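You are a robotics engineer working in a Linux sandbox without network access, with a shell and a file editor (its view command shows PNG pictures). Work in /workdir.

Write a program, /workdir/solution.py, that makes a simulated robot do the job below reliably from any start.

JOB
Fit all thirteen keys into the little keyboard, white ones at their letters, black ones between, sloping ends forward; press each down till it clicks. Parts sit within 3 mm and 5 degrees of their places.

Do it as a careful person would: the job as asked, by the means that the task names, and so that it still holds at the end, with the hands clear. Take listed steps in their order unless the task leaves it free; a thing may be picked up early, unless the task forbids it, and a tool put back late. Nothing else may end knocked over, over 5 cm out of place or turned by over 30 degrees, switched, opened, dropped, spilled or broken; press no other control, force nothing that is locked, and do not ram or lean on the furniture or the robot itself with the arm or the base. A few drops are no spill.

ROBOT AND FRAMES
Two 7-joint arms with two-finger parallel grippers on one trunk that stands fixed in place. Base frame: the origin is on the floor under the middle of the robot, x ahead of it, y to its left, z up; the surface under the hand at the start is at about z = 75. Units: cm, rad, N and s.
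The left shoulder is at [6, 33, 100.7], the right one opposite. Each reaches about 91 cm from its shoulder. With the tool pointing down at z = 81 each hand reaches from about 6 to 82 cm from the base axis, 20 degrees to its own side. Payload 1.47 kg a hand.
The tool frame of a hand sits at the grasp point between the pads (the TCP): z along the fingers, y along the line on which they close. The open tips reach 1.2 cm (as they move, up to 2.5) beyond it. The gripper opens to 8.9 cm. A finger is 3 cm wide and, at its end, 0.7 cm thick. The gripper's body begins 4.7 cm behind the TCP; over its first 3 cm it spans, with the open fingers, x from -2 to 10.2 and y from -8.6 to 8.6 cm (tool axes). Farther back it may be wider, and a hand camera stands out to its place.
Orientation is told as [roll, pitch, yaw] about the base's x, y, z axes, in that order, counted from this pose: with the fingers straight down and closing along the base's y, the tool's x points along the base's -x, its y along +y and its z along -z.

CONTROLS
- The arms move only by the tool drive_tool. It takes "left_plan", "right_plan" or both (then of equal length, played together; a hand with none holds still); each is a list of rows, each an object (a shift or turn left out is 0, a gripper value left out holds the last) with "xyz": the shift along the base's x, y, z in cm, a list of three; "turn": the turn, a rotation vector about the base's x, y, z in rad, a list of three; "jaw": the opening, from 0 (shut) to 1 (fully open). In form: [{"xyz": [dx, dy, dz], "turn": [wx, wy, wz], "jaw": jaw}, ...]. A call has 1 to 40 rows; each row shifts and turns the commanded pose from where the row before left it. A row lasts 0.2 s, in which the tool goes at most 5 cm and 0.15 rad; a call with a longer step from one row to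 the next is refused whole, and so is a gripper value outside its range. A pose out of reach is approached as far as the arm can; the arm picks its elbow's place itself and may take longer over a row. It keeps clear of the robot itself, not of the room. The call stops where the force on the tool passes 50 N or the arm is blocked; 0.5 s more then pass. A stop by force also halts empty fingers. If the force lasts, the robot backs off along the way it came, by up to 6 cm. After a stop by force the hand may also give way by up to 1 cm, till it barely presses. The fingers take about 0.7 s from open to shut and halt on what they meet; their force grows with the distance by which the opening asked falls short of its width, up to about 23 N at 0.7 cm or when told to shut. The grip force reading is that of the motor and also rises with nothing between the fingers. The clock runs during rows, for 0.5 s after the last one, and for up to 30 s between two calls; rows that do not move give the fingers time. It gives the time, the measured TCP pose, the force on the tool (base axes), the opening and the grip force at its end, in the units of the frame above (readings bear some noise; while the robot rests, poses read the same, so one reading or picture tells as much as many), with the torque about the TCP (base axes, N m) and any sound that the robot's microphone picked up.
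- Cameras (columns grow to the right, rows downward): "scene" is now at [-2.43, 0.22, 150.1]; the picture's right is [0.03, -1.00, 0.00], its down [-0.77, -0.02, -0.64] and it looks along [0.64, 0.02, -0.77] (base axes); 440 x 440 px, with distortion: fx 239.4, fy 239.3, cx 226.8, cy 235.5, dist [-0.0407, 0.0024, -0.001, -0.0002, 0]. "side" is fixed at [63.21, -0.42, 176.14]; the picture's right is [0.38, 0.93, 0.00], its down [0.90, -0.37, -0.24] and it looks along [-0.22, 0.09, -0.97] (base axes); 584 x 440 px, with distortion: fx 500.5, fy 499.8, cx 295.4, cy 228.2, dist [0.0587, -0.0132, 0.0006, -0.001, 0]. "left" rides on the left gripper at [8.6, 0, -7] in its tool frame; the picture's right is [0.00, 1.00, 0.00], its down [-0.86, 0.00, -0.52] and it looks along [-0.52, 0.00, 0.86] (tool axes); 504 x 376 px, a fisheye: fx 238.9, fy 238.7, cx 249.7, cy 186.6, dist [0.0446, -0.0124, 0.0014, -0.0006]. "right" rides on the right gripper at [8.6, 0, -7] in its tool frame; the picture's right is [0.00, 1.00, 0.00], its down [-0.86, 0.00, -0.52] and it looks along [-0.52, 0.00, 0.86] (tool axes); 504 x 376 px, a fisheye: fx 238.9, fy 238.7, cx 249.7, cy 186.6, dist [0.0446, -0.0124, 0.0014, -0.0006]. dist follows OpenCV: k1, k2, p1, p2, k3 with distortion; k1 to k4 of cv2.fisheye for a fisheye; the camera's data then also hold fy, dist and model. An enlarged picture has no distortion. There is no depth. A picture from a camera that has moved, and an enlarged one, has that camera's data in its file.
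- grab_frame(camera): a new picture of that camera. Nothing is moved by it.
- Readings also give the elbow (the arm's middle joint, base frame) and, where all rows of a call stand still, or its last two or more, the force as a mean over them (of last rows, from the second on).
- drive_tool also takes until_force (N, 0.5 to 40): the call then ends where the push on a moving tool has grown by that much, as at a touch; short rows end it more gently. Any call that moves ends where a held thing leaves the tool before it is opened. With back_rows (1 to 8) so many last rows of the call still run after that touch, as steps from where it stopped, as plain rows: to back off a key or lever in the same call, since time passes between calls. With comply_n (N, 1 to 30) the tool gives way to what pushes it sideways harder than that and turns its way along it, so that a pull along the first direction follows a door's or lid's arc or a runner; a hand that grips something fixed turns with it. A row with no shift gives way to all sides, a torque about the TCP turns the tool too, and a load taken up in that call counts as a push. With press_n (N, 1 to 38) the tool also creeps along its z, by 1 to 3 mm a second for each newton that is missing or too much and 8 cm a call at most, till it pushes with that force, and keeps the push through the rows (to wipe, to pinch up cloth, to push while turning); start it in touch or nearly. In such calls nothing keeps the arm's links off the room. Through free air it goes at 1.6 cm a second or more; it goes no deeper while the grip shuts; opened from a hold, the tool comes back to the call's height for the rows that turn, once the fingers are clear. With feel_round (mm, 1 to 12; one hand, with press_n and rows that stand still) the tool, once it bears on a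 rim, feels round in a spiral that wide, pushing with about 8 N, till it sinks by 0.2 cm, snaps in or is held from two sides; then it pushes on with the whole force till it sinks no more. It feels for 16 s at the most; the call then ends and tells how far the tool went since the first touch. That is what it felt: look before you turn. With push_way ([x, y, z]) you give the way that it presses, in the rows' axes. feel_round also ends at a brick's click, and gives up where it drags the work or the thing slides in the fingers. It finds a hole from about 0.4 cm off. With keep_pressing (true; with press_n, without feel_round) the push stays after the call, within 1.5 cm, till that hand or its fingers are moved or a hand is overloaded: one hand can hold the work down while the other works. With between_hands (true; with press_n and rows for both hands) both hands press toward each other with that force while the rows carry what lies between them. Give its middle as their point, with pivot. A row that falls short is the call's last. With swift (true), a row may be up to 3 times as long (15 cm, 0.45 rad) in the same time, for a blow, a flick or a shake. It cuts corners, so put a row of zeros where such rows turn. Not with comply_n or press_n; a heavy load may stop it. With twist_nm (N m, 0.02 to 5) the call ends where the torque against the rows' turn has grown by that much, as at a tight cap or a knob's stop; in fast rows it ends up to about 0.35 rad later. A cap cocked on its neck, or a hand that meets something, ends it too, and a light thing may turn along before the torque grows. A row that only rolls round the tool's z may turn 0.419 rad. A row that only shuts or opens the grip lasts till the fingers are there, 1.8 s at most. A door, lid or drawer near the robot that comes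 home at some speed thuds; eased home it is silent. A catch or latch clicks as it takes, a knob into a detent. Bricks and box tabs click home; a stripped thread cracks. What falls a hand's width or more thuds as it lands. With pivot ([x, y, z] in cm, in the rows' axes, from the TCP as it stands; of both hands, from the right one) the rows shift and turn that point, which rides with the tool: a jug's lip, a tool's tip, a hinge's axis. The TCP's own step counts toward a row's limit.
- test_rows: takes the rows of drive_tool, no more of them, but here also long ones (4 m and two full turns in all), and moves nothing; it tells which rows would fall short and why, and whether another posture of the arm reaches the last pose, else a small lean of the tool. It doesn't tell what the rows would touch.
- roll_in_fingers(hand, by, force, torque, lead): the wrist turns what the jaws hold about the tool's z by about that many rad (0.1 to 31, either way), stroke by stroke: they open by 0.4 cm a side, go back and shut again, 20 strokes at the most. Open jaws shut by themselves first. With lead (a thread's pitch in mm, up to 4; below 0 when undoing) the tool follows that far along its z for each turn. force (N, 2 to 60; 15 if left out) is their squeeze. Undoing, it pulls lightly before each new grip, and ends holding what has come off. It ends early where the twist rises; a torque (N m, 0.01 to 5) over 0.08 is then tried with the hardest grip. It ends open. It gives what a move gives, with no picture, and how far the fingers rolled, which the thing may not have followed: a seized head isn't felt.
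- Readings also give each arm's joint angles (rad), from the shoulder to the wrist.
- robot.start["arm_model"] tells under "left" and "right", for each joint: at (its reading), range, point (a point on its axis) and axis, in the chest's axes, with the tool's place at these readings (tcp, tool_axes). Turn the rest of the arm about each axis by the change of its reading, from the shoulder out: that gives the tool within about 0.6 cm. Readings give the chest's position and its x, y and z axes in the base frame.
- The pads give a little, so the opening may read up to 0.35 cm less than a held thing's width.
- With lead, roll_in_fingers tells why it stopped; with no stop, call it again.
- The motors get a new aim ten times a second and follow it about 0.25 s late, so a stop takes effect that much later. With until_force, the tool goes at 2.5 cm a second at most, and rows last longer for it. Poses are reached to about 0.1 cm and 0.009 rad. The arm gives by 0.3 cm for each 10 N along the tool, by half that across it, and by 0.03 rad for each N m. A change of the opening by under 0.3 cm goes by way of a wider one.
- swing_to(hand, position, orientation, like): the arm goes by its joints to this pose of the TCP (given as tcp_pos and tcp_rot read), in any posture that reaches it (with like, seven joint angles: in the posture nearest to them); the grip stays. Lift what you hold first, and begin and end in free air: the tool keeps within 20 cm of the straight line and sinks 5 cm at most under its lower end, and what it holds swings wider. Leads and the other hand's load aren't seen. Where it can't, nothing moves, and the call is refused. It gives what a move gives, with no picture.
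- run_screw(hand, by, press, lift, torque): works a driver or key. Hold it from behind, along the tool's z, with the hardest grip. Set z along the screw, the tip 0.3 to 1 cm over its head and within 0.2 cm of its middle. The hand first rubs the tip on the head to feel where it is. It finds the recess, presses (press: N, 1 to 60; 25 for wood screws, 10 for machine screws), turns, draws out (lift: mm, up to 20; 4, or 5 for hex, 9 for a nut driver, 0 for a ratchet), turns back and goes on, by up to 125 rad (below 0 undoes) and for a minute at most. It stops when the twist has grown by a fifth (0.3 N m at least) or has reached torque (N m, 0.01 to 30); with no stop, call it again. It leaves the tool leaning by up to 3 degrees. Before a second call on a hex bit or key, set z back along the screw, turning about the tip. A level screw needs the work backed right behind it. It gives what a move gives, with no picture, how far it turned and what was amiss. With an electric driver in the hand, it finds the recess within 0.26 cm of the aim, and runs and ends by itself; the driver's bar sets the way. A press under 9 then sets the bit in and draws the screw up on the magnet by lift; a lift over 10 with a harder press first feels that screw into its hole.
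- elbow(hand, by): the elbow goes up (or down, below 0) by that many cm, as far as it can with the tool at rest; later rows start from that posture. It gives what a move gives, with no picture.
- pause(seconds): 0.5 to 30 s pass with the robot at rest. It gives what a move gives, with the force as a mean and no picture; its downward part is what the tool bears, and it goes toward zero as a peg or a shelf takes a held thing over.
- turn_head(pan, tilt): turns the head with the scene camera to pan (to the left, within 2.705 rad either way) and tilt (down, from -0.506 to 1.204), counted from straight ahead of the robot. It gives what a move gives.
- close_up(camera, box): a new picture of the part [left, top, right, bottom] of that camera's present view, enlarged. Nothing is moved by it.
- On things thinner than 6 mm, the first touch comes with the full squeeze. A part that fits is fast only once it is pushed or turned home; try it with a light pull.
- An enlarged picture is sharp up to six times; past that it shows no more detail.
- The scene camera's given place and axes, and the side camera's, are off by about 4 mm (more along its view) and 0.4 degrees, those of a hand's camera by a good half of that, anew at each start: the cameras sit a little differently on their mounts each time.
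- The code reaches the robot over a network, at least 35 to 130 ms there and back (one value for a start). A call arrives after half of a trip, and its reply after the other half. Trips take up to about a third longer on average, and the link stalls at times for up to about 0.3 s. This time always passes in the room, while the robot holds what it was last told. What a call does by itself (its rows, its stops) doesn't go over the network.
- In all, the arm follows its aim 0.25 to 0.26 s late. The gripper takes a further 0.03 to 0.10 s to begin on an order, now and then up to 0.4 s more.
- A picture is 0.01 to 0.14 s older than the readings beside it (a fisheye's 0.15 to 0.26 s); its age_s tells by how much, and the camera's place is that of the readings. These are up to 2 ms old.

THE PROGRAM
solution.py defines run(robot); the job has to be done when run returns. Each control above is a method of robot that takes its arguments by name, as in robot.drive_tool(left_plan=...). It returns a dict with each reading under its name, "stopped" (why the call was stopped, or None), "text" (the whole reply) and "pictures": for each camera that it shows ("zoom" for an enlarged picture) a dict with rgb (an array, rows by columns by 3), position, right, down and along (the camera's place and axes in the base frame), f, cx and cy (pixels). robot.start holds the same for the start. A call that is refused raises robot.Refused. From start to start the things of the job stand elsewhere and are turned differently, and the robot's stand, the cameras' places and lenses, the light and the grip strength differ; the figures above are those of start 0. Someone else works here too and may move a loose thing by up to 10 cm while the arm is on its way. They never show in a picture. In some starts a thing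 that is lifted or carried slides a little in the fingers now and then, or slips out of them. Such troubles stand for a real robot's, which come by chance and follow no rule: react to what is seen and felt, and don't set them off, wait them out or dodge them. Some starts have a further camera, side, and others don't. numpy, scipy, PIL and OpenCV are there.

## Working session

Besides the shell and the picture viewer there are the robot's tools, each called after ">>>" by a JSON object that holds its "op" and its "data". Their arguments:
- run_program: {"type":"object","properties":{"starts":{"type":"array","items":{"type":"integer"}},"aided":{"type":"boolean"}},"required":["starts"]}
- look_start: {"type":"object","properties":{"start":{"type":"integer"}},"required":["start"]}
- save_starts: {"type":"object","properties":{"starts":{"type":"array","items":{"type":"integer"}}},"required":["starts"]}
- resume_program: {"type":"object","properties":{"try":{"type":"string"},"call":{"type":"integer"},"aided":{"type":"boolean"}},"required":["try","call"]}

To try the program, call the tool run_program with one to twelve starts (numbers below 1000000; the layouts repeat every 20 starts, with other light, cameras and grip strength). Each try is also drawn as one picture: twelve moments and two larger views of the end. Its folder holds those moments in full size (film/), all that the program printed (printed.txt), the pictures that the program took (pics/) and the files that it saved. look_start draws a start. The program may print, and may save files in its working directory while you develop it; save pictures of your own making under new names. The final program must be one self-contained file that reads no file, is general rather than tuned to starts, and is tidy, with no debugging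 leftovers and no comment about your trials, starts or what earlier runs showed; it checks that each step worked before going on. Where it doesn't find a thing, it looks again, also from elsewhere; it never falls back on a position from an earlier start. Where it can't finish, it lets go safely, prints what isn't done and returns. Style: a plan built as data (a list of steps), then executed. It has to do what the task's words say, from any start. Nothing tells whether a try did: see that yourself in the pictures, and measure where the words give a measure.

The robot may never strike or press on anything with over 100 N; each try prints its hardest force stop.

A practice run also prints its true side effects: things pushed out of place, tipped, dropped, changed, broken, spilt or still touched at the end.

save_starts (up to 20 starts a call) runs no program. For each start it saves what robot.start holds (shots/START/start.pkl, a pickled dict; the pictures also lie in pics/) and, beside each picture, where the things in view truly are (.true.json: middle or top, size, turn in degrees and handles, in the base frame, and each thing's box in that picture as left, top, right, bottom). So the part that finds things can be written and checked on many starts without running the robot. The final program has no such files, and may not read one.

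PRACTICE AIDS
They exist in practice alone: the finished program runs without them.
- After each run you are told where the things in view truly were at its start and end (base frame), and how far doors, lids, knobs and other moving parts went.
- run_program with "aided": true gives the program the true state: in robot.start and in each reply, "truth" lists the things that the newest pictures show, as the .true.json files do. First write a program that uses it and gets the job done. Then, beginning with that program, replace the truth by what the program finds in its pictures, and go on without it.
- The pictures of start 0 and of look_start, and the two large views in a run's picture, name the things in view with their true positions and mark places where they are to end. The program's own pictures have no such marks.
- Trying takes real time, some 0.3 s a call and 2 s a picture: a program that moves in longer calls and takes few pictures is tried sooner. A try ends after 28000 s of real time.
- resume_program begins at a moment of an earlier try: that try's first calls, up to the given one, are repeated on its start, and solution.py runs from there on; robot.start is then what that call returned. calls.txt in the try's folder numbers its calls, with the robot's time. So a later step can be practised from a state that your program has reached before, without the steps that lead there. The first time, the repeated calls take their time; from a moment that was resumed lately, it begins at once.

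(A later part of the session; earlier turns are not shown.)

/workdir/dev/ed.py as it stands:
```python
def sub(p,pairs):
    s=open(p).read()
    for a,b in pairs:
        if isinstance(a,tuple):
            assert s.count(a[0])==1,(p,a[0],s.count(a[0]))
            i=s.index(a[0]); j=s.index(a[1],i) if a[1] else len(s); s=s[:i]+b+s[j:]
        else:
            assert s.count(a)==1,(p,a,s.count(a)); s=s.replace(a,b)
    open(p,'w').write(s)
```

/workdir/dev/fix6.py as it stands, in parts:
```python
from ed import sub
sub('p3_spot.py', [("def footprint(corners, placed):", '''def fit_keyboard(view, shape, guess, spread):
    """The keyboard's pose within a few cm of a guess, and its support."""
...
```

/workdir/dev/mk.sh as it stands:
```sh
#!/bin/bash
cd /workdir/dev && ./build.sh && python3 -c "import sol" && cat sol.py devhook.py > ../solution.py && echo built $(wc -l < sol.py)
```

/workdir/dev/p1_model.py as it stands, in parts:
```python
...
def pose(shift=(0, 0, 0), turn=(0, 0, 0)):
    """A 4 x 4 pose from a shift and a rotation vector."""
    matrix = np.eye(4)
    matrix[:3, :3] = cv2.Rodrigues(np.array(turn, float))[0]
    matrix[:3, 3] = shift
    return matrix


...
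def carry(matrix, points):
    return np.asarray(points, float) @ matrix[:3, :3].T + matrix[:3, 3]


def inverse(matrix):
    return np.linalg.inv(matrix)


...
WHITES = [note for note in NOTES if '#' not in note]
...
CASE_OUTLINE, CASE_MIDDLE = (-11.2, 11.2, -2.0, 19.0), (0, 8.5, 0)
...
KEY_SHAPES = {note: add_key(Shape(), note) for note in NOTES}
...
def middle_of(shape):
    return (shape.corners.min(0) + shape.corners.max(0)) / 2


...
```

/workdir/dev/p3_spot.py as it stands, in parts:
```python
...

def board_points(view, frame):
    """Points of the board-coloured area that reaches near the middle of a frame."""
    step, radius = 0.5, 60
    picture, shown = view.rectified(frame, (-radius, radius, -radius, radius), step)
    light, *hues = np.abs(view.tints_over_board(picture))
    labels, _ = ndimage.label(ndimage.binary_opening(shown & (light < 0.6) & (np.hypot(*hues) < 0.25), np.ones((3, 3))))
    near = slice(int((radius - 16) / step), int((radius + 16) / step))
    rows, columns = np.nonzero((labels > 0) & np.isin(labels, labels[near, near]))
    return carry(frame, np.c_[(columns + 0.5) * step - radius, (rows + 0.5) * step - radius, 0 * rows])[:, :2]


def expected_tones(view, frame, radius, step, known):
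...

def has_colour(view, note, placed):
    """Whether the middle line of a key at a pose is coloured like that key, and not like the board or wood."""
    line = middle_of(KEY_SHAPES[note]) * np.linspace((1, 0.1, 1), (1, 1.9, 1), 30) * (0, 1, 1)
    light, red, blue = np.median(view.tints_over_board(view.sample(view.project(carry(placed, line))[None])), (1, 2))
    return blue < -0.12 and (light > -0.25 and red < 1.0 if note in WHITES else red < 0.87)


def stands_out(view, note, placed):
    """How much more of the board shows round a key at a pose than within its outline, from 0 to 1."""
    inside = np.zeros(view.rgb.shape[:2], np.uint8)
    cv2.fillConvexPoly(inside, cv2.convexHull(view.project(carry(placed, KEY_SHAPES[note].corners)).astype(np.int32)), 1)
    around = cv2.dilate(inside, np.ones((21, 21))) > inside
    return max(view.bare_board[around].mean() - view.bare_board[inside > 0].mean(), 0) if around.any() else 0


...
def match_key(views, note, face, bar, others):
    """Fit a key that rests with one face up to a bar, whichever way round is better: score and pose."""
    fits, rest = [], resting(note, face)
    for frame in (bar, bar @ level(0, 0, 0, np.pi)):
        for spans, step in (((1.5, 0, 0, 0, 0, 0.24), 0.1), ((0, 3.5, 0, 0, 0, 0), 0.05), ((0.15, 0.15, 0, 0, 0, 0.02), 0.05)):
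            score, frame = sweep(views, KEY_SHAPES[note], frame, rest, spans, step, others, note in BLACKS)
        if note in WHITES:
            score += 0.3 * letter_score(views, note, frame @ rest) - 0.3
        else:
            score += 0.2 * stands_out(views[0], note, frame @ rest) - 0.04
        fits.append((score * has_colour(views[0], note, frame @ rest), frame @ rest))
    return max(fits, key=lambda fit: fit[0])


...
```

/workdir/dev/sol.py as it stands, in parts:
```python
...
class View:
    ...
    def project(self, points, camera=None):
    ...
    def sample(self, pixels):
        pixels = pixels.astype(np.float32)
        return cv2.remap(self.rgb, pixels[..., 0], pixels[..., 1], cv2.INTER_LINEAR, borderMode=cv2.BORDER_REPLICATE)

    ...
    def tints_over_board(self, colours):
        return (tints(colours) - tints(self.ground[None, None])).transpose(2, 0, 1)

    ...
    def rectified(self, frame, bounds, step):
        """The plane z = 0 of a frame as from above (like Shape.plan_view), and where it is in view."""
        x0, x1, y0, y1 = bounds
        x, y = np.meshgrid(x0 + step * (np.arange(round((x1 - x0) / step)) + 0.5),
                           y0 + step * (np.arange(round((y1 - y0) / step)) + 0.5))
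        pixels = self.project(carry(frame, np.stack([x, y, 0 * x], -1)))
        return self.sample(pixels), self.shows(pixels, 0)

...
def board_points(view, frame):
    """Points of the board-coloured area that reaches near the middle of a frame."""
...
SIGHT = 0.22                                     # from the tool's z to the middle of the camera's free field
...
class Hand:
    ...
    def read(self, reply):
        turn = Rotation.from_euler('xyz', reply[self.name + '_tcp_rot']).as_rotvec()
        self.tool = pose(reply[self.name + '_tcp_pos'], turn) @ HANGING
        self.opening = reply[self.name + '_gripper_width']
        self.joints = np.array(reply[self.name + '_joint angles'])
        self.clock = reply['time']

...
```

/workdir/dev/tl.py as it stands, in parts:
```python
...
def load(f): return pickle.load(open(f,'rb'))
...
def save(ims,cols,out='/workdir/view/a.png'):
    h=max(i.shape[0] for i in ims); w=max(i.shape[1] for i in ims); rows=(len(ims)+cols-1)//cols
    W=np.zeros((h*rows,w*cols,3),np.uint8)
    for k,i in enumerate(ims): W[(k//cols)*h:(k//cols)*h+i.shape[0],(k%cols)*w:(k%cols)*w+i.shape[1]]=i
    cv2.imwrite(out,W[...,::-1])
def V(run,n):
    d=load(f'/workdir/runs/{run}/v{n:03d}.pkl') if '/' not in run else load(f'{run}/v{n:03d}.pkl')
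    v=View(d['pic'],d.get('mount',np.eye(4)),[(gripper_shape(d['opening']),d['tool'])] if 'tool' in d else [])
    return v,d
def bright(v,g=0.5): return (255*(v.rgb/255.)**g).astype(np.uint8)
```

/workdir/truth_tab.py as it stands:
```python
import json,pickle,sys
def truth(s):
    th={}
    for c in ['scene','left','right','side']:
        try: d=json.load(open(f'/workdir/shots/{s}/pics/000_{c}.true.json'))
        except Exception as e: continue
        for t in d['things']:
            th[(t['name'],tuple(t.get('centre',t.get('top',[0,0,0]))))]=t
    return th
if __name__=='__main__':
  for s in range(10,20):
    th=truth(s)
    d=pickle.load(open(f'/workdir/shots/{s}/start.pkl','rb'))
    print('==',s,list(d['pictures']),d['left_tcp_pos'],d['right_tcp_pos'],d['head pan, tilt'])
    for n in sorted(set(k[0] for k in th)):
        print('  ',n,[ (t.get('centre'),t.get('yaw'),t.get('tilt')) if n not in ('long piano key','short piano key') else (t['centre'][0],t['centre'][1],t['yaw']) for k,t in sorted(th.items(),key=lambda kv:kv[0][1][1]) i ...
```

View /workdir/view/a.png

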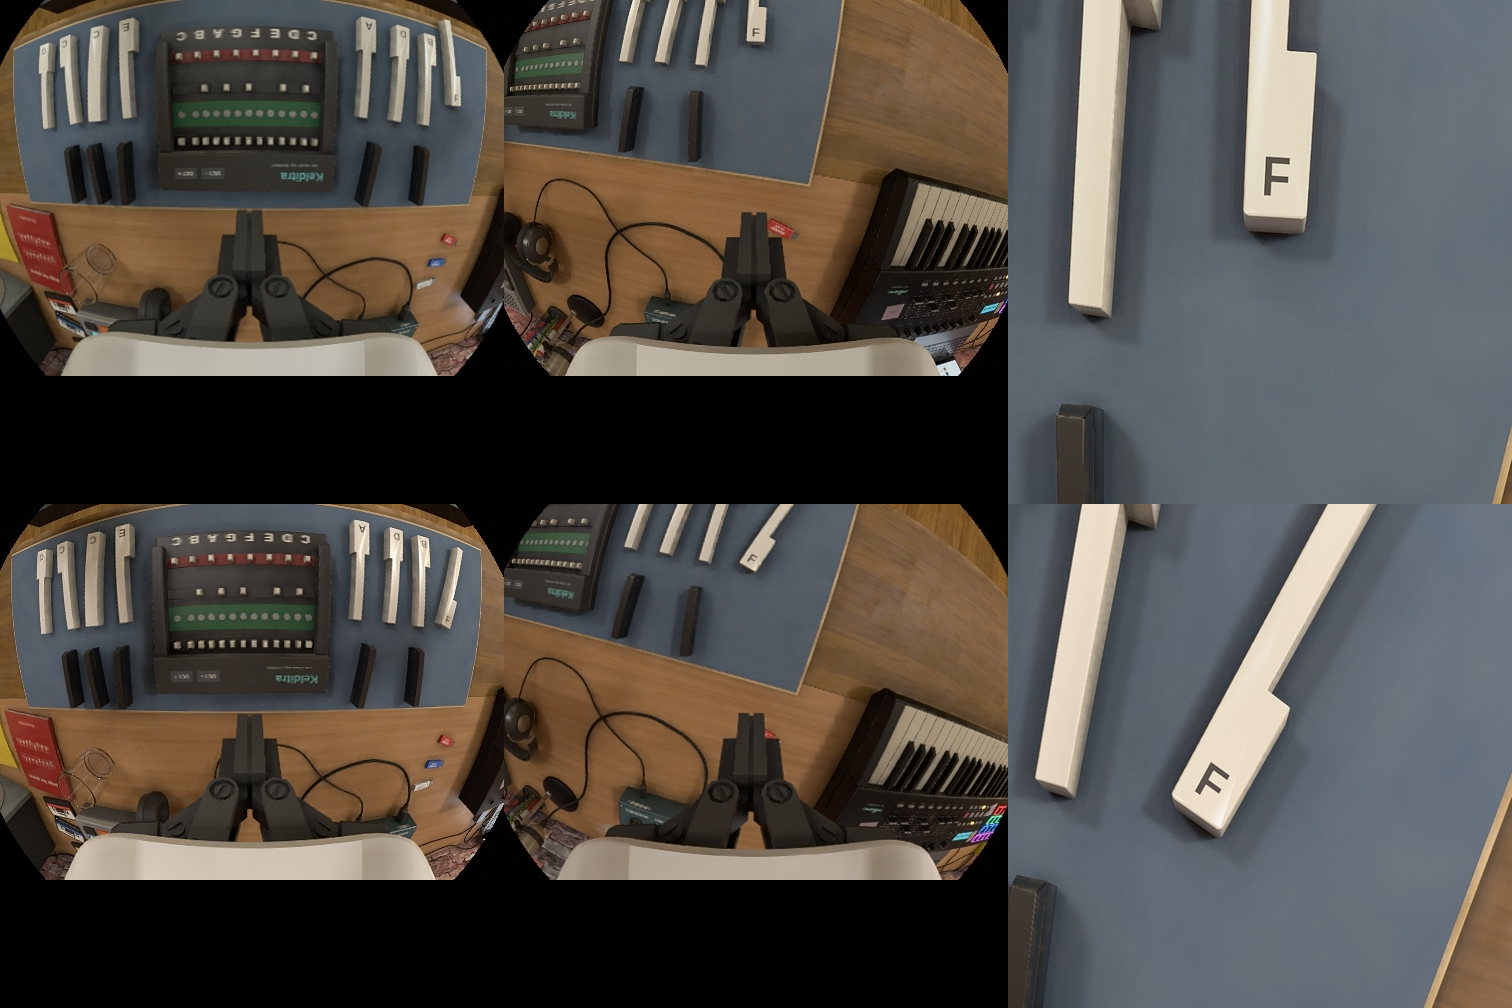

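```bash
cd /workdir/dev; python3 - <<'EOF'
from tl import *
import os
for r in sorted(glob.glob('/workdir/runs/01[2356]_*')):
    fs=sorted(glob.glob(r+'/v*.pkl')); b=load(fs[-1])['board']; b1=load(fs[9])['board']
    if not len(b1): continue
    s=(b.max(0)-b.min(0))[0]; s1=(b1.max(0)-b1.min(0))[0]
    print(os.path.basename(r)[-3:],s1.round(0),s.round(0),end=' | ')
print()
ims=[]
for r,n in (('016_start113',8),('016_start113',9),('016_start130',8),('016_start130',9)):
    v,d=V(r,n); im=bright(v,0.8); c=carry(d['keyboard'],CASE_MIDDLE); P=board_points(v,pose(c)); print(r,n,P.min(0),P.max(0))
    for u in v.project(np.c_[P,np.full(len(P),c[2])])[::3]: cv2.circle(im,tuple(np.round(u).astype(int)),0,(0,255,0))
    ims.append(im)
save(ims,2)
EOF
```

```text
t61 [30. 86.] [30. 86.] | t62 [30. 86.] [31. 87.] | t64 [30. 72.] [30. 86.] | t71 [30. 86.] [31. 87.] | t76 [30. 86.] [31. 87.] | t81 [30. 86.] [30. 87.] | t82 [30. 86.] [30. 87.] | t84 [29. 72.] [30. 87.] | t85 [30. 86.] [30. 87.] | t87 [30. 86.] [31. 87.] | t88 [30. 86.] [30. 87.] | t91 [30. 86.] [31. 87.] | t96 [29. 86.] [30. 87.] | 100 [31. 86.] [32. 87.] | 101 [31. 86.] [31. 87.] | 102 [29. 86.] [30. 86.] | 103 [30. 86.] [30. 86.] | 104 [30. 86.] [30. 86.] | 105 [30. 86.] [31. 87.] | 106 [30. 86.] [30. 86.] | 107 [30. 86.] [30. 87.] | 108 [30. 86.] [30. 86.] | 109 [30. 86.] [30. 86.] | 110 [30. 87.] [30. 87.] | 111 [30. 85.] [30. 86.] | 112 [30. 86.] [30. 86.] | 113 [29. 58.] [30. 86.] | 114 [29. 86.] [29. 86.] | 115 [30. 86.] [30. 86.] | 116 [29. 86.] [29. 86.] | 117 [30. 85.] [30. 86.] | 118 [30. 86.] [30. 86.] | 119 [30. 86.] [30. 86.] | 120 [30. 86.] [30. 86.] | 123 [29. 86.] [29. 87.] | 125 [30. 86.] [30. 86.] | 130 [30. 60.] [30. 87.] | 
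016_start113 8 [ 24.549 -49.845] [54.049  8.155]
016_start113 9 [ 24.549 -49.845] [54.049  7.655]
016_start130 8 [ 24.618 -44.815] [54.118 13.685]
016_start130 9 [ 24.618 -45.315] [53.618 14.185]
```

View /workdir/view/a.png

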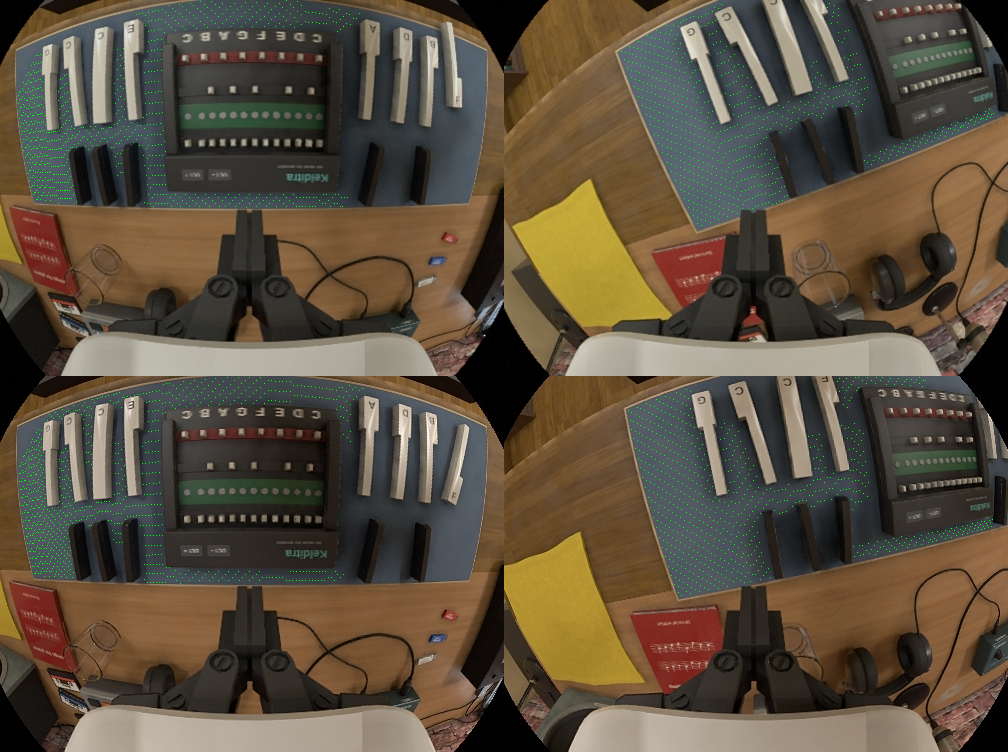

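```bash
cd /workdir/dev; cat > fix7.py <<'EOF'
from ed import sub
sub('p3_spot.py', [
(("def board_points(view, frame):", "    return carry(frame, np.c_[(columns"), '''def board_points(view, frame):
    """Points of the board-coloured area that reaches near the middle of a frame, across the keys on it."""
    step, radius = 0.5, 60
    picture, shown = view.rectified(frame, (-radius, radius, -radius, radius), step)
    light, *hues = np.abs(view.tints_over_board(picture))
    patches, _ = ndimage.label(ndimage.binary_opening(shown & (light < 0.6) & (np.hypot(*hues) < 0.25), np.ones((3, 3))))
    large = (patches > 0) & (np.bincount(patches.ravel())[patches] * step ** 2 > 15)
    areas, _ = ndimage.label(ndimage.binary_dilation(large, iterations=4))
    near = slice(int((radius - 16) / step), int((radius + 16) / step))
    rows, columns = np.nonzero(large & np.isin(areas, areas[near, near]))
'''),
(("def has_colour(view, note, placed):", "def stands_out"), '''def colour_score(view, note, placed):
    """1 where the middle line of a key at a pose is coloured like that key, 0 where like the board or wood."""
    line = middle_of(KEY_SHAPES[note]) * np.linspace((1, 0.1, 1), (1, 1.9, 1), 30) * (0, 1, 1)
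    light, red, blue = np.median(view.tints_over_board(view.sample(view.project(carry(placed, line))[None])), (1, 2))
    if note in WHITES:
        return float(blue < -0.12 and red < 1.0 and light > -0.25)
    return float(blue < -0.12 and red < 0.87) * (1 if light < 0.55 else 0.8)     # a black key's gloss may look white


'''),
("score * has_colour(", "score * colour_score("),
])
EOF
python3 fix7.py && ./mk.sh; cat > t36.py <<'EOF'
from tl import *
import os,re,sol_016
tab={int(k):v for k,v in {}.items()}
for r in sorted(glob.glob('/workdir/runs/01[2356]_*')):
    ns=[int(m.group(1)) for m in re.finditer(r'pic (\d+)  look<view_of<overview',open(r+'/log.txt').read())]
    if not ns: continue
    B=load(sorted(glob.glob(r+'/v*.pkl'))[-1])['board']; lo,hi=B.min(0)[0],B.max(0)[0]; first=None; worst=(0,0)
    for n in ns[:40]:
        v,d=V(r,n); e=v.camera[:3,3]; ax=v.camera[:3,:3]@inverse(np.eye(4))[:3,2]
        s=d['tool'][:3,:3]@[-np.sin(SIGHT),0,np.cos(SIGHT)]; c=e+s*(d['keyboard'][2,3]-e[2])/s[2]
        P=board_points(v,pose(c))
        if not len(P): continue
        if first is None: first=(P.max(0)-P.min(0)).round(0)
        worst=max(worst,(round(float(max((lo-P.min(0)).max(),(P.max(0)-hi).max())),1),n))
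    print(os.path.basename(r)[-3:],first,worst if worst[0]>0.8 else '',end=' | ')
EOF
python3 t36.py
```

```text
built 1540
t61 [29. 85.]  | t62 [30. 86.]  | t64 [30. 86.]  | t65 [29. 86.]  | t71 [29. 86.]  | t76 [30. 86.]  | t81 [29. 85.]  | t82 [30. 86.]  | t84 [29. 86.]  | t85 [29. 86.]  | t87 [31. 86.]  | t88 [29. 86.]  | t91 [29. 86.]  | t96 [29. 86.]  | 100 [30. 85.]  | 101 [30. 85.]  | 102 [29. 86.]  | 103 [30. 86.]  | 104 [29. 86.]  | 105 [30. 86.]  | 106 [29. 86.]  | 107 [30. 86.]  | 108 [30. 86.]  | 109 [29. 86.]  | 110 [30. 86.]  | 111 [29. 74.]  | 112 [29. 86.]  | 113 [29. 58.]  | 114 [29. 86.]  | 115 [30. 86.]  | 116 [29. 86.]  | 117 [30. 85.]  | 118 [30. 86.]  | 119 [29. 86.]  | 120 [30. 86.]  | 123 [30. 86.]  | 125 [29. 86.]  | 130 [29. 86.]  | 
```

```bash
cd /workdir/dev; sed -i 's/binary_dilation(large, iterations=4)/binary_dilation(large, iterations=10)/' p3_spot.py; ./mk.sh; python3 t36.py; python3 - <<'EOF'
from tl import *
ims=[]
for r in ('016_start113','015_start111'):
    v,d=V(r,8); c=carry(d['keyboard'],CASE_MIDDLE); pic,shown=v.rectified(pose(c),(-20,20,-50,50),0.25)
    light,*h=v.tints_over_board(pic); hue=np.hypot(*h)
    ims+= [pic.astype(np.uint8),np.dstack([255*(np.abs(light)>0.6),255*(hue>0.25),0*hue]).astype(np.uint8)]
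save(ims,4)
EOF
```

```text
built 1540
t61 [29. 85.]  | t62 [30. 86.]  | t64 [30. 86.]  | t65 [29. 86.]  | t71 [29. 86.]  | t76 [30. 86.]  | t81 [29. 85.]  | t82 [30. 86.]  | t84 [29. 86.]  | t85 [29. 86.]  | t87 [31. 86.]  | t88 [29. 86.]  | t91 [29. 86.]  | t96 [29. 86.]  | 100 [30. 85.]  | 101 [30. 86.]  | 102 [29. 86.]  | 103 [30. 86.]  | 104 [29. 86.]  | 105 [30. 86.]  | 106 [29. 86.]  | 107 [30. 86.]  | 108 [30. 86.]  | 109 [29. 86.]  | 110 [30. 86.]  | 111 [29. 86.]  | 112 [29. 86.]  | 113 [29. 86.]  | 114 [29. 86.]  | 115 [30. 86.]  | 116 [29. 86.]  | 117 [30. 85.]  | 118 [30. 86.]  | 119 [29. 86.]  | 120 [30. 86.]  | 123 [30. 86.]  | 125 [29. 86.]  | 130 [29. 86.]  | 
```

View /workdir/view/a.png

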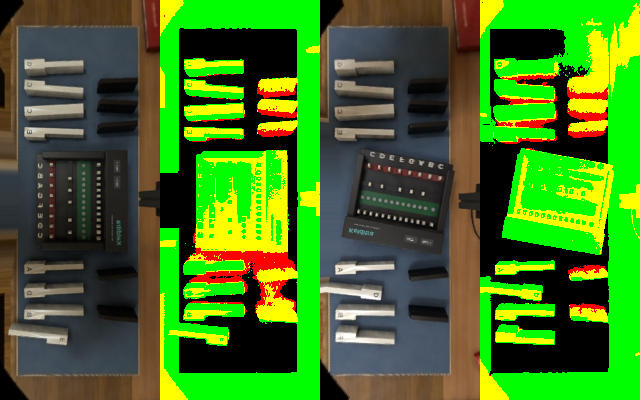

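```bash
cd /workdir/dev && cat build.sh mk.sh && ./build.sh && wc -l sol.py && sed -n 1,420p sol.py
```

```text
#!/bin/bash
cd /workdir/dev && cat p[0-9]_*.py > sol.py
#!/bin/bash
cd /workdir/dev && ./build.sh && python3 -c "import sol" && cat sol.py devhook.py > ../solution.py && echo built $(wc -l < sol.py)
1540 sol.py
"""Fit the thirteen keys into the little keyboard and press each one down till it clicks.

The hand cameras find the keyboard and the keys by matching models of them to the pictures. Each
key is gripped from above, measured again in the fingers together with the keyboard, lowered onto
its two pegs, let go and pressed home with the shut fingertips. Units: cm, rad, N.
"""
import contextlib
import functools
import itertools

import cv2
import numpy as np
from scipy import ndimage
from scipy.optimize import least_squares, linear_sum_assignment
from scipy.spatial.transform import Rotation


# ------------------------------------------------------------------------------------------ poses

def pose(shift=(0, 0, 0), turn=(0, 0, 0)):
    """A 4 x 4 pose from a shift and a rotation vector."""
    matrix = np.eye(4)
    matrix[:3, :3] = cv2.Rodrigues(np.array(turn, float))[0]
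    matrix[:3, 3] = shift
    return matrix


def level(x, y, z, yaw):
    return pose((x, y, z), (0, 0, yaw))


def lifted(matrix, height):
    return pose((0, 0, height)) @ matrix


def carry(matrix, points):
    return np.asarray(points, float) @ matrix[:3, :3].T + matrix[:3, 3]


def inverse(matrix):
    return np.linalg.inv(matrix)


def turn_between(start, end):
    return Rotation.from_matrix(end[:3, :3] @ start[:3, :3].T).as_rotvec()


def change_between(start, end):
    """The shift and the turn from one pose to another, as six numbers."""
    return np.r_[(end - start)[:3, 3], turn_between(start, end)]


def unit(vectors):
    return vectors / np.linalg.norm(vectors, axis=-1, keepdims=True)


def wrapped(angle):
    return (angle + np.pi) % (2 * np.pi) - np.pi


# ----------------------------------------------------------------------------------------- models
# Keyboard axes: x from its middle to the player's right, y backward from the front of the white
# keys, z up from the board. A key's axes are alike, from the front of its base, in line with its
# rear socket.

IVORY, EBONY, INK = (205, 198, 180), (28, 26, 26), (70, 68, 68)
CASE, FELT, CIRCUIT, CONTACT = (58, 57, 57), (112, 52, 54), (58, 104, 70), (135, 133, 133)
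BOARD, GRIPPER = (80, 98, 122), (60, 58, 52)

PITCH = 2.35
NOTES = ['C', 'C#', 'D', 'D#', 'E', 'F', 'F#', 'G', 'G#', 'A', 'A#', 'B', 'high C']
WHITES = [note for note in NOTES if '#' not in note]
BLACKS = [note for note in NOTES if '#' in note]
LANES = np.array([3 / 5] * 5 + [4 / 7] * 7 + [1]) * PITCH
LANE_WIDTH = dict(zip(NOTES, LANES))
LANE_X = dict(zip(NOTES, np.cumsum(LANES) - LANES / 2 - 4 * PITCH))
HEAD_X = {note: (i - 3.5) * PITCH for i, note in enumerate(WHITES)}
SEAT_Z, PEG_TOP, CHEEK_TOP, WHITE_TOP, HOUSING_TOP = 2.1, 3.2, 3.2, 3.9, 4.1
CASE_OUTLINE, CASE_MIDDLE = (-11.2, 11.2, -2.0, 19.0), (0, 8.5, 0)
KEY_LETTER_Y, KEY_LETTER_SIZE = 1.215, 1.07

# Outlines of the printed letters in hundredths of a cm; further outlines are holes.
LETTERS = {
    'C': [[-21, 52, -36, 44, -46, 33, -50, 24, -53, 7, -50, -22, -39, -39, -22, -50, -9, -53, 12, -53,
           28, -48, 43, -35, 48, -23, 29, -16, 23, -25, 11, -34, -10, -34, -21, -25, -27, -15, -29, 0,
           -26, 19, -15, 33, -2, 37, 13, 35, 24, 26, 27, 20, 48, 27, 41, 39, 25, 51, -3, 54]],
    'D': [[-51, 54, -51, -54, 6, -53, 29, -43, 43, -26, 48, -11, 47, 18, 36, 38, 19, 50, 2, 54],
          [-26, 36, -1, 36, 15, 27, 23, 10, 23, -8, 16, -24, 2, -35, -26, -36]],
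    'E': [[-46, 53, -46, -53, 43, -53, 43, -37, -22, -37, -22, -8, 36, -8, 36, 10, -22, 10, -22, 37,
           40, 37, 40, 53]],
    'F': [[40, 53, -40, 53, -40, -53, -17, -53, -17, -14, 38, -14, 38, 3, -17, 3, -17, 36, 40, 36]],
    'G': [[-14, 53, -35, 45, -51, 26, -55, 8, -55, -8, -51, -26, -34, -46, -15, -53, 8, -54, 35, -46,
           50, -35, 50, 3, 2, 3, 2, -14, 28, -14, 28, -27, 14, -35, 3, -37, -12, -35, -21, -29, -28, -19,
           -31, -8, -31, 9, -27, 22, -16, 33, -9, 36, 7, 36, 16, 32, 26, 21, 47, 28, 36, 43, 24, 50, 4, 54]],
    'A': [[-15, 53, -55, -53, -31, -53, -21, -27, 18, -27, 27, -53, 51, -53, 12, 53],
          [-2, 33, 13, -10, -17, -10]],
    'B': [[-47, 52, -47, -53, 17, -54, 39, -46, 49, -31, 49, -18, 41, -5, 27, 1, 42, 17, 42, 34, 37, 43,
           28, 49, 17, 52],
          [-24, -8, 14, -8, 23, -14, 26, -25, 20, -34, 13, -37, -24, -37],
          [-24, 36, 13, 35, 19, 27, 19, 18, 8, 10, -24, 10]],
}


class Shape:
    """Convex blocks and flat marks, with points along the edges that a camera can measure."""

    def __init__(self):
        self.planes = np.zeros((0, 10, 4))   # per block: outward normals and offsets of its faces
        self.colours = np.zeros((0, 3))      # per block
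        self.blocks = []                     # the corners of each block
        self.corners = np.zeros((0, 3))      # those of all
        self.edges = np.zeros((0, 4, 3))     # point, tangent, normals of the near and far face
        self.owners = np.zeros(0, int)       # the block of each edge point, -1 on a mark
        self.signs = np.zeros(0)             # 1 where the inner side is the lighter, else -1
        self.patches = []                    # outlines and colours as seen from above

    def add_block(self, rings, colour, traced=None):
        """Stack rectangles (left, right, front, back, z). Edges to measure: 'all', 'top' or none."""
        corners = np.array([[(x0, y0, z), (x1, y0, z), (x1, y1, z), (x0, y1, z)]
                            for x0, x1, y0, y1, z in rings], float).reshape(-1, 3)
        top = len(corners) - 4
        faces = [(top, top + 1, top + 2, top + 3), (3, 2, 1, 0)]
        faces += [(k + i, k + (i + 1) % 4, k + 4 + (i + 1) % 4, k + 4 + i)
                  for k in range(0, top, 4) for i in range(4)]
        quads = corners[np.array(faces)]
        normals = unit(np.cross(quads[:, 2] - quads[:, 0], quads[:, 3] - quads[:, 1]))
        planes = np.c_[normals, (normals * quads[:, 0]).sum(1)]
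        sides = {(face[i - 1], face[i]): k for k, face in enumerate(faces) for i in range(4)}
        for (a, b), k in sides.items():
            if traced == 'all' or (traced == 'top' and k == 0):
                self.trace(corners[a], corners[b], normals[k], normals[sides[b, a]], len(self.planes), colour)
        self.planes = np.r_[self.planes, [np.resize(planes, (10, 4))]]
        self.colours = np.r_[self.colours, [colour]]
        self.blocks.append(corners)
        self.corners = np.r_[self.corners, corners]
        self.patches.append(([np.c_[corners[:4, :2], corners[top:, 2]]], colour))

    def add_box(self, x0, x1, y0, y1, z0, z1, colour, traced=None):
        self.add_block([(x0, x1, y0, y1, z0), (x0, x1, y0, y1, z1)], colour, traced)

    def add_mark(self, outlines, centre, colour):
        """A flat mark that faces up; its outlines run with the mark on their left."""
        outlines = [np.c_[outline, np.zeros(len(outline))] + centre for outline in outlines]
        for outline in outlines:
            for start, end in zip(outline, np.roll(outline, -1, axis=0)):
                self.trace(start, end, (0, 0, 1), (0, 0, -1), -1, colour)
        self.patches.append((outlines, colour))

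    def add_letter(self, letter, centre, size, colour):
        self.add_mark([np.reshape(outline, (-1, 2)) * size / 100 for outline in LETTERS[letter]], centre, colour)

    def trace(self, start, end, near, far, owner, colour):
        length = np.linalg.norm(end - start)
        count = int(length / 0.17) if length < 2.5 else int(length / 0.25)
        shares = (np.arange(count) + 0.75) / (count + 0.5)
        points = [(start + (end - start) * share, (end - start) / length, near, far) for share in shares]
        self.edges = np.r_[self.edges, np.reshape(points, (-1, 4, 3))]
        self.owners = np.r_[self.owners, [owner] * count].astype(int)
        self.signs = np.r_[self.signs, [1 if min(colour) > 100 else -1] * count]

    def depths(self, origin, rays):
        """How far each ray runs to each block; infinite where it misses."""
        normals = self.planes[..., :3].reshape(-1, 3).astype(np.float32)
        slopes = normals @ rays.T.astype(np.float32)
        gaps = (self.planes[..., 3].ravel() - normals @ origin).astype(np.float32)
        steps = (gaps[:, None] / np.where(slopes == 0, 1e-9, slopes)).reshape(len(self.planes), 10, len(rays))
        entering = slopes.reshape(steps.shape) < 0
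        enter = np.where(entering, steps, -np.inf).max(1)
        leave = np.where(entering, np.inf, steps).min(1)
        return np.where((enter < leave) & (leave > 0), enter, np.inf).T

    def plan_view(self, bounds, step, ground):
        """A picture from above, x to the right and y downward."""
        x0, x1, y0, y1 = bounds
        size = (round((x1 - x0) / step), round((y1 - y0) / step))
        picture = np.full((size[1] * 4, size[0] * 4, 3), ground, np.uint8)
        for outlines, colour in sorted(self.patches, key=lambda patch: patch[0][0][0, 2]):
            cv2.fillPoly(picture, [np.round((outline[:, :2] - (x0, y0)) * 4 / step - 0.5).astype(np.int32)
                                   for outline in outlines], colour)
        return cv2.resize(picture, size, interpolation=cv2.INTER_AREA).astype(np.float32)


def add_key(shape, note, origin=(0, 0, 0), traced='all'):
    x, y, z = origin
    if note in BLACKS:
        shape.add_block([(x - 0.62, x + 0.62, y, y + 9.05, z), (x - 0.62, x + 0.62, y, y + 9.05, z + 1.7),
                         (x - 0.515, x + 0.515, y + 0.5, y + 9.05, z + 2.9)], EBONY, traced)
    else:
        head, half = x + HEAD_X[note] - LANE_X[note], LANE_WIDTH[note] / 2 - 0.05
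        shape.add_box(head - 1.125, head + 1.125, y, y + 4.8, z, z + 1.8, IVORY, traced)
        shape.add_box(x - half, x + half, y + 4.7, y + 14, z, z + 1.8, IVORY, traced)
        shape.add_letter(note[-1], (head, y + KEY_LETTER_Y, z + 1.81), KEY_LETTER_SIZE, INK)
    return shape


def seat(note):
    """Where a key belongs, in the keyboard's axes."""
    return pose((LANE_X[note], 4.975 if note in BLACKS else 0, SEAT_Z))


def keyboard_shape(seated):
    shape = Shape()
    left, right, front, back = CASE_OUTLINE
    shape.add_box(left, right, front, back, 0, 1.8, CASE)
    shape.add_box(left, -9.5, -0.1, 14.2, 1.8, CHEEK_TOP, CASE)
    shape.add_box(9.5, right, -0.1, 14.2, 1.8, CHEEK_TOP, CASE)
    shape.add_box(left, right, 14.2, back, 1.8, HOUSING_TOP, CASE)
    shape.add_box(-9.4, 9.4, 1.3, 2.7, 1.8, SEAT_Z, FELT)
    shape.add_box(-9.4, 9.4, 7.8, 11.0, 1.8, 1.9, CIRCUIT)
    circle = 0.45 * np.array([(np.cos(a), np.sin(a)) for a in np.arange(12) * np.pi / 6])
    for note in WHITES:
        shape.add_letter(note[-1], (HEAD_X[note], -0.93, 1.83), 1.0, IVORY)
    for note in NOTES:
        if note in seated:
            add_key(shape, note, seat(note)[:3, 3], 'top' if note in WHITES else None)
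            continue
        shape.patches.append(([np.c_[circle + (LANE_X[note], 9.4), np.full(12, 2.0)]], CONTACT))
        for x, y in ((HEAD_X[note], 2.0) if note in WHITES else (LANE_X[note], 6.2), (LANE_X[note], 12.8)):
            shank = (x - 0.3, x + 0.3, y - 0.4, y + 0.4)
            shape.add_block([(*shank, SEAT_Z), (*shank, PEG_TOP - 0.24),
                             (x - 0.18, x + 0.18, y - 0.28, y + 0.28, PEG_TOP)], IVORY, 'all')
    return shape


TIP, FINGER_WIDTH, FULL_OPENING = 2.45, 3.0, 8.9


def gripper_shape(opening):
    """The fingers and the front of the gripper's body, in the tool's axes."""
    shape = Shape()
    for side, (half, thickness, back, end) in itertools.product((1, -1), (
            (1.6, 0.8, -1, TIP + 0.1), (1.6, 1.25, -1, TIP - 0.7), (1.9, 2.4, -2.5, 0.2), (1.9, 7.0, -6, -2.0))):
        shape.add_box(-half, half, *sorted(side * (opening / 2 + np.array([0.06, thickness]))), back, end, GRIPPER)
    shape.add_box(-2, 2.6, -7, 7, -9, -4.2, GRIPPER)
    return shape


KEY_SHAPES = {note: add_key(Shape(), note) for note in NOTES}
ROLLS = [pose(turn=(0, -k * np.pi / 2, 0)) for k in range(4)]   # they bring each long face up, the top first


def face_up(placed):
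    return int(np.argmax([(placed @ inverse(roll))[2, 2] for roll in ROLLS]))


def resting(note, face):
    """How a key lies with one face up: its pose in a level frame on the board under its middle."""
    corners = carry(ROLLS[face], KEY_SHAPES[note].corners)
    step = corners[8:, 2].min() - corners[:8, 2].min() if note in WHITES else 0
    rest = pose(turn=(-np.arctan(step / 9.2), 0, 0)) @ ROLLS[face]
    corners = carry(rest, KEY_SHAPES[note].corners)
    return pose((*-(corners.min(0) + corners.max(0))[:2] / 2, -corners[:, 2].min())) @ rest


def middle_of(shape):
    return (shape.corners.min(0) + shape.corners.max(0)) / 2


def length_of(note):
    return KEY_SHAPES[note].corners[:, 1].max()


def centre_of(note, placed):
    return carry(placed, middle_of(KEY_SHAPES[note]))


def bar_of(note, placed, floor):
    """A level frame on the board under a key's middle, with y along the key."""
    return level(*centre_of(note, placed)[:2], floor, np.arctan2(-placed[0, 1], placed[1, 1]))


# ----------------------------------------------------------------------------------------- seeing

class View:
    """A picture with its camera; `mount` corrects the camera's given place."""

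    def __init__(self, picture, mount=np.eye(4), clutter=()):
        self.rgb = picture['rgb'].astype(np.float32)
        axes = np.array([picture['right'], picture['down'], picture['along']], float).T
        self.given = pose(picture['position'], Rotation.from_matrix(axes).as_rotvec())
        self.camera = self.given @ mount
        self.focal = np.array([picture['f'], picture.get('fy', picture['f'])])
        self.centre = np.array([picture['cx'], picture['cy']])
        self.lens = picture.get('dist')
        self.fisheye = picture.get('model') == 'fisheye'
        self.clutter = list(clutter)         # (shape, pose) of the camera's own gripper

    def project(self, points, camera=None):
        camera = self.camera if camera is None else camera
        local = (points - camera[:3, 3]) @ camera[:3, :3]
        radius = np.hypot(local[..., 0], local[..., 1]) + 1e-9
        angle = np.arctan2(radius, local[..., 2])
        if self.fisheye:
            spread = angle * np.polyval([*self.lens[::-1], 1], angle ** 2)
        else:
            spread = np.tan(np.minimum(angle, 1.4))
            if self.lens is not None:
                spread = spread * np.polyval([self.lens[1], self.lens[0], 1], np.minimum(spread, 1.6) ** 2)
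        return local[..., :2] * (spread / radius)[..., None] * self.focal + self.centre

    def shows(self, pixels, margin):
        inside = ((pixels >= margin) & (pixels <= np.array(self.rgb.shape[1::-1]) - 1 - margin)).all(-1)
        if self.fisheye:
            inside &= np.linalg.norm((pixels - self.centre) / self.focal, axis=-1) < 1.05
        return inside

    def sample(self, pixels):
        pixels = pixels.astype(np.float32)
        return cv2.remap(self.rgb, pixels[..., 0], pixels[..., 1], cv2.INTER_LINEAR, borderMode=cv2.BORDER_REPLICATE)

    def ground(self):
        """The colour of the board: a lit one from the bluest part of the picture."""
        colours = cv2.blur(self.rgb, (3, 3))[::2, ::2]
        blueness = tints(colours)[..., 2]
        return np.percentile(colours[blueness >= np.percentile(blueness, 85)], 80, axis=0)

    def tints_over_board(self, colours):
        return (tints(colours) - tints(self.ground[None, None])).transpose(2, 0, 1)

    def bare_board(self):
        return self.tints_over_board(cv2.blur(self.rgb, (3, 3)))[2] > -0.25

    def crisp_edges(self):
        """Per pixel, how clear a sharp edge is there, times cosine and sine of twice its normal's angle.

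        The soft rims of shadows and of highlights drop out.
        """
        root = np.sqrt(self.rgb + 20)
        detail = cv2.GaussianBlur(root, (0, 0), 0.7) - cv2.GaussianBlur(root, (0, 0), 2.0)
        dx, dy = (cv2.Sobel(detail, -1, *order, scale=1 / 8) for order in ((1, 0), (0, 1)))
        tensor = cv2.GaussianBlur(np.dstack([(dx * dx - dy * dy).sum(2), 2 * (dx * dy).sum(2)]), (0, 0), 1.2)
        strength = np.linalg.norm(tensor, axis=2, keepdims=True) ** 0.5 + 1e-6
        return tensor / (strength * (strength + 0.25))

    def rectified(self, frame, bounds, step):
        """The plane z = 0 of a frame as from above (like Shape.plan_view), and where it is in view."""
        x0, x1, y0, y1 = bounds
        x, y = np.meshgrid(x0 + step * (np.arange(round((x1 - x0) / step)) + 0.5),
                           y0 + step * (np.arange(round((y1 - y0) / step)) + 0.5))
        pixels = self.project(carry(frame, np.stack([x, y, 0 * x], -1)))
        return self.sample(pixels), self.shows(pixels, 0)

    def outline(self, shape, placed, others, creases=False):
        """The edge points of a shape that should show, clear of what stands before or behind them."""
        eye = self.camera[:3, 3]
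        sight = shape.edges[:, 0] - carry(inverse(placed), eye)
        near, far = ((unit(sight) * shape.edges[:, k]).sum(1) for k in (2, 3))
        chosen = np.flatnonzero((near < 0) & (far >= (near - 1e-9 if creases else 0)))
        chosen = chosen[self.shows(self.project(carry(placed, shape.edges[chosen, 0])), 5)]
        count, owners = len(chosen), shape.owners[chosen]
        distance = np.linalg.norm(sight[chosen], axis=1)
        ahead = sight[chosen] / distance[:, None]
        aside = unit(np.cross(ahead, shape.edges[chosen, 1])) * 2.5 / self.focal[0]
        rays = np.r_[ahead - aside, ahead + aside] @ placed[:3, :3].T
        scene = [(shape, placed), *others, *self.clutter]
        depths = np.hstack([part.depths(carry(inverse(at), eye), rays @ at[:3, :3]) for part, at in scene])
        colours = np.vstack([part.colours for part, _ in scene])
        inner, outer = depths[:count], depths[count:]
        solid = np.flatnonzero(owners >= 0)
        inner[solid, owners[solid]] = outer[solid, owners[solid]] = np.inf
        hidden = np.minimum(inner.min(1), outer.min(1)) < distance - 0.4
        blends = np.isfinite(outer.min(1)) & (colours[outer.argmin(1)] == colours[owners]).all(1) & (owners >= 0)
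        return chosen[~hidden & ~blends]

    def find_edges(self, shape, chosen, placed, reach):
        """Search across each edge, `reach` cm to either side: pixels, normals and contrast found."""
        points = carry(placed, shape.edges[chosen, 0])
        pixels = self.project(points)
        along = unit(self.project(points + 0.01 * shape.edges[chosen, 1] @ placed[:3, :3].T) - pixels)
        normals = np.c_[-along[:, 1], along[:, 0]]
        span = np.maximum(reach * self.focal[0] / np.linalg.norm(points - self.camera[:3, 3], axis=1), 1.5)
        steps = np.arange(-np.ceil(span.max()) - 2, np.ceil(span.max()) + 2.25, 0.5)
        across = pixels[:, None] + steps[:, None] * normals[:, None]
        profiles = sum(self.sample(across + shift * along[:, None]) for shift in (-1, 0, 1)) / 3
        signs = shape.signs[chosen, None]
        profiles = np.where(signs > 0, profiles.min(2), profiles.max(2))     # so that coloured things count less
        inner, outer, steps = profiles[:, :-4], profiles[:, 4:], steps[2:-2]
        strength = signs * (inner - outer) / ((inner + outer) / 2 + 40) ** 0.5
        favoured = strength * np.maximum(1 - 0.5 * (steps / span[:, None]) ** 2, 0) * (np.abs(steps) <= span[:, None])
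        near = np.clip(favoured.argmax(1), 2, len(steps) - 3)[:, None] + np.arange(-2, 3)
        peak = np.maximum(np.take_along_axis(strength, near, 1), 0)
        weights = (peak - peak.min(1, keepdims=True)) + 1e-6
        offsets = (weights * steps[near]).sum(1) / weights.sum(1)
        return pixels + offsets[:, None] * normals, normals, peak[:, 2]


MIN_EDGE = 0.45


def refine(views, shape, guess, spread, reaches, others=()):
    """Fit a shape's pose to the views; `spread` is the doubt in shift and turn about its middle, in its axes.

    Returns the pose and its support: the share of the shape's visible edges that the pictures bear out.
    """
    def moved(x):
        change = x * spread
        return guess @ middle @ pose(change[:3], change[3:]) @ inverse(middle)

    def misses(x):
        return np.concatenate([((view.project(carry(moved(x), points)) - pixels) * normals).sum(1)
                               for view, points, pixels, normals in matches])

    middle, x = pose(middle_of(shape)), np.zeros(6)
    for reach in reaches:
        matches, expected = [], 0
        for view in views:
            chosen = view.outline(shape, moved(x), others)
            expected += len(chosen)
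            if len(chosen):
                pixels, normals, contrast = view.find_edges(shape, chosen, moved(x), reach)
                sharp = contrast > MIN_EDGE
                matches.append((view, shape.edges[chosen[sharp], 0], pixels[sharp], normals[sharp]))
        if expected < 15:
            return moved(x), 0.0
        miss, step = misses(x), np.zeros(6)
        slopes = np.array([misses(x + nudge) - miss for nudge in np.eye(6) * 1e-3]).T * 1e3
        for tolerance in np.geomspace(max(20 * reach, 1), max(4 * reach, 0.7), 6):
```

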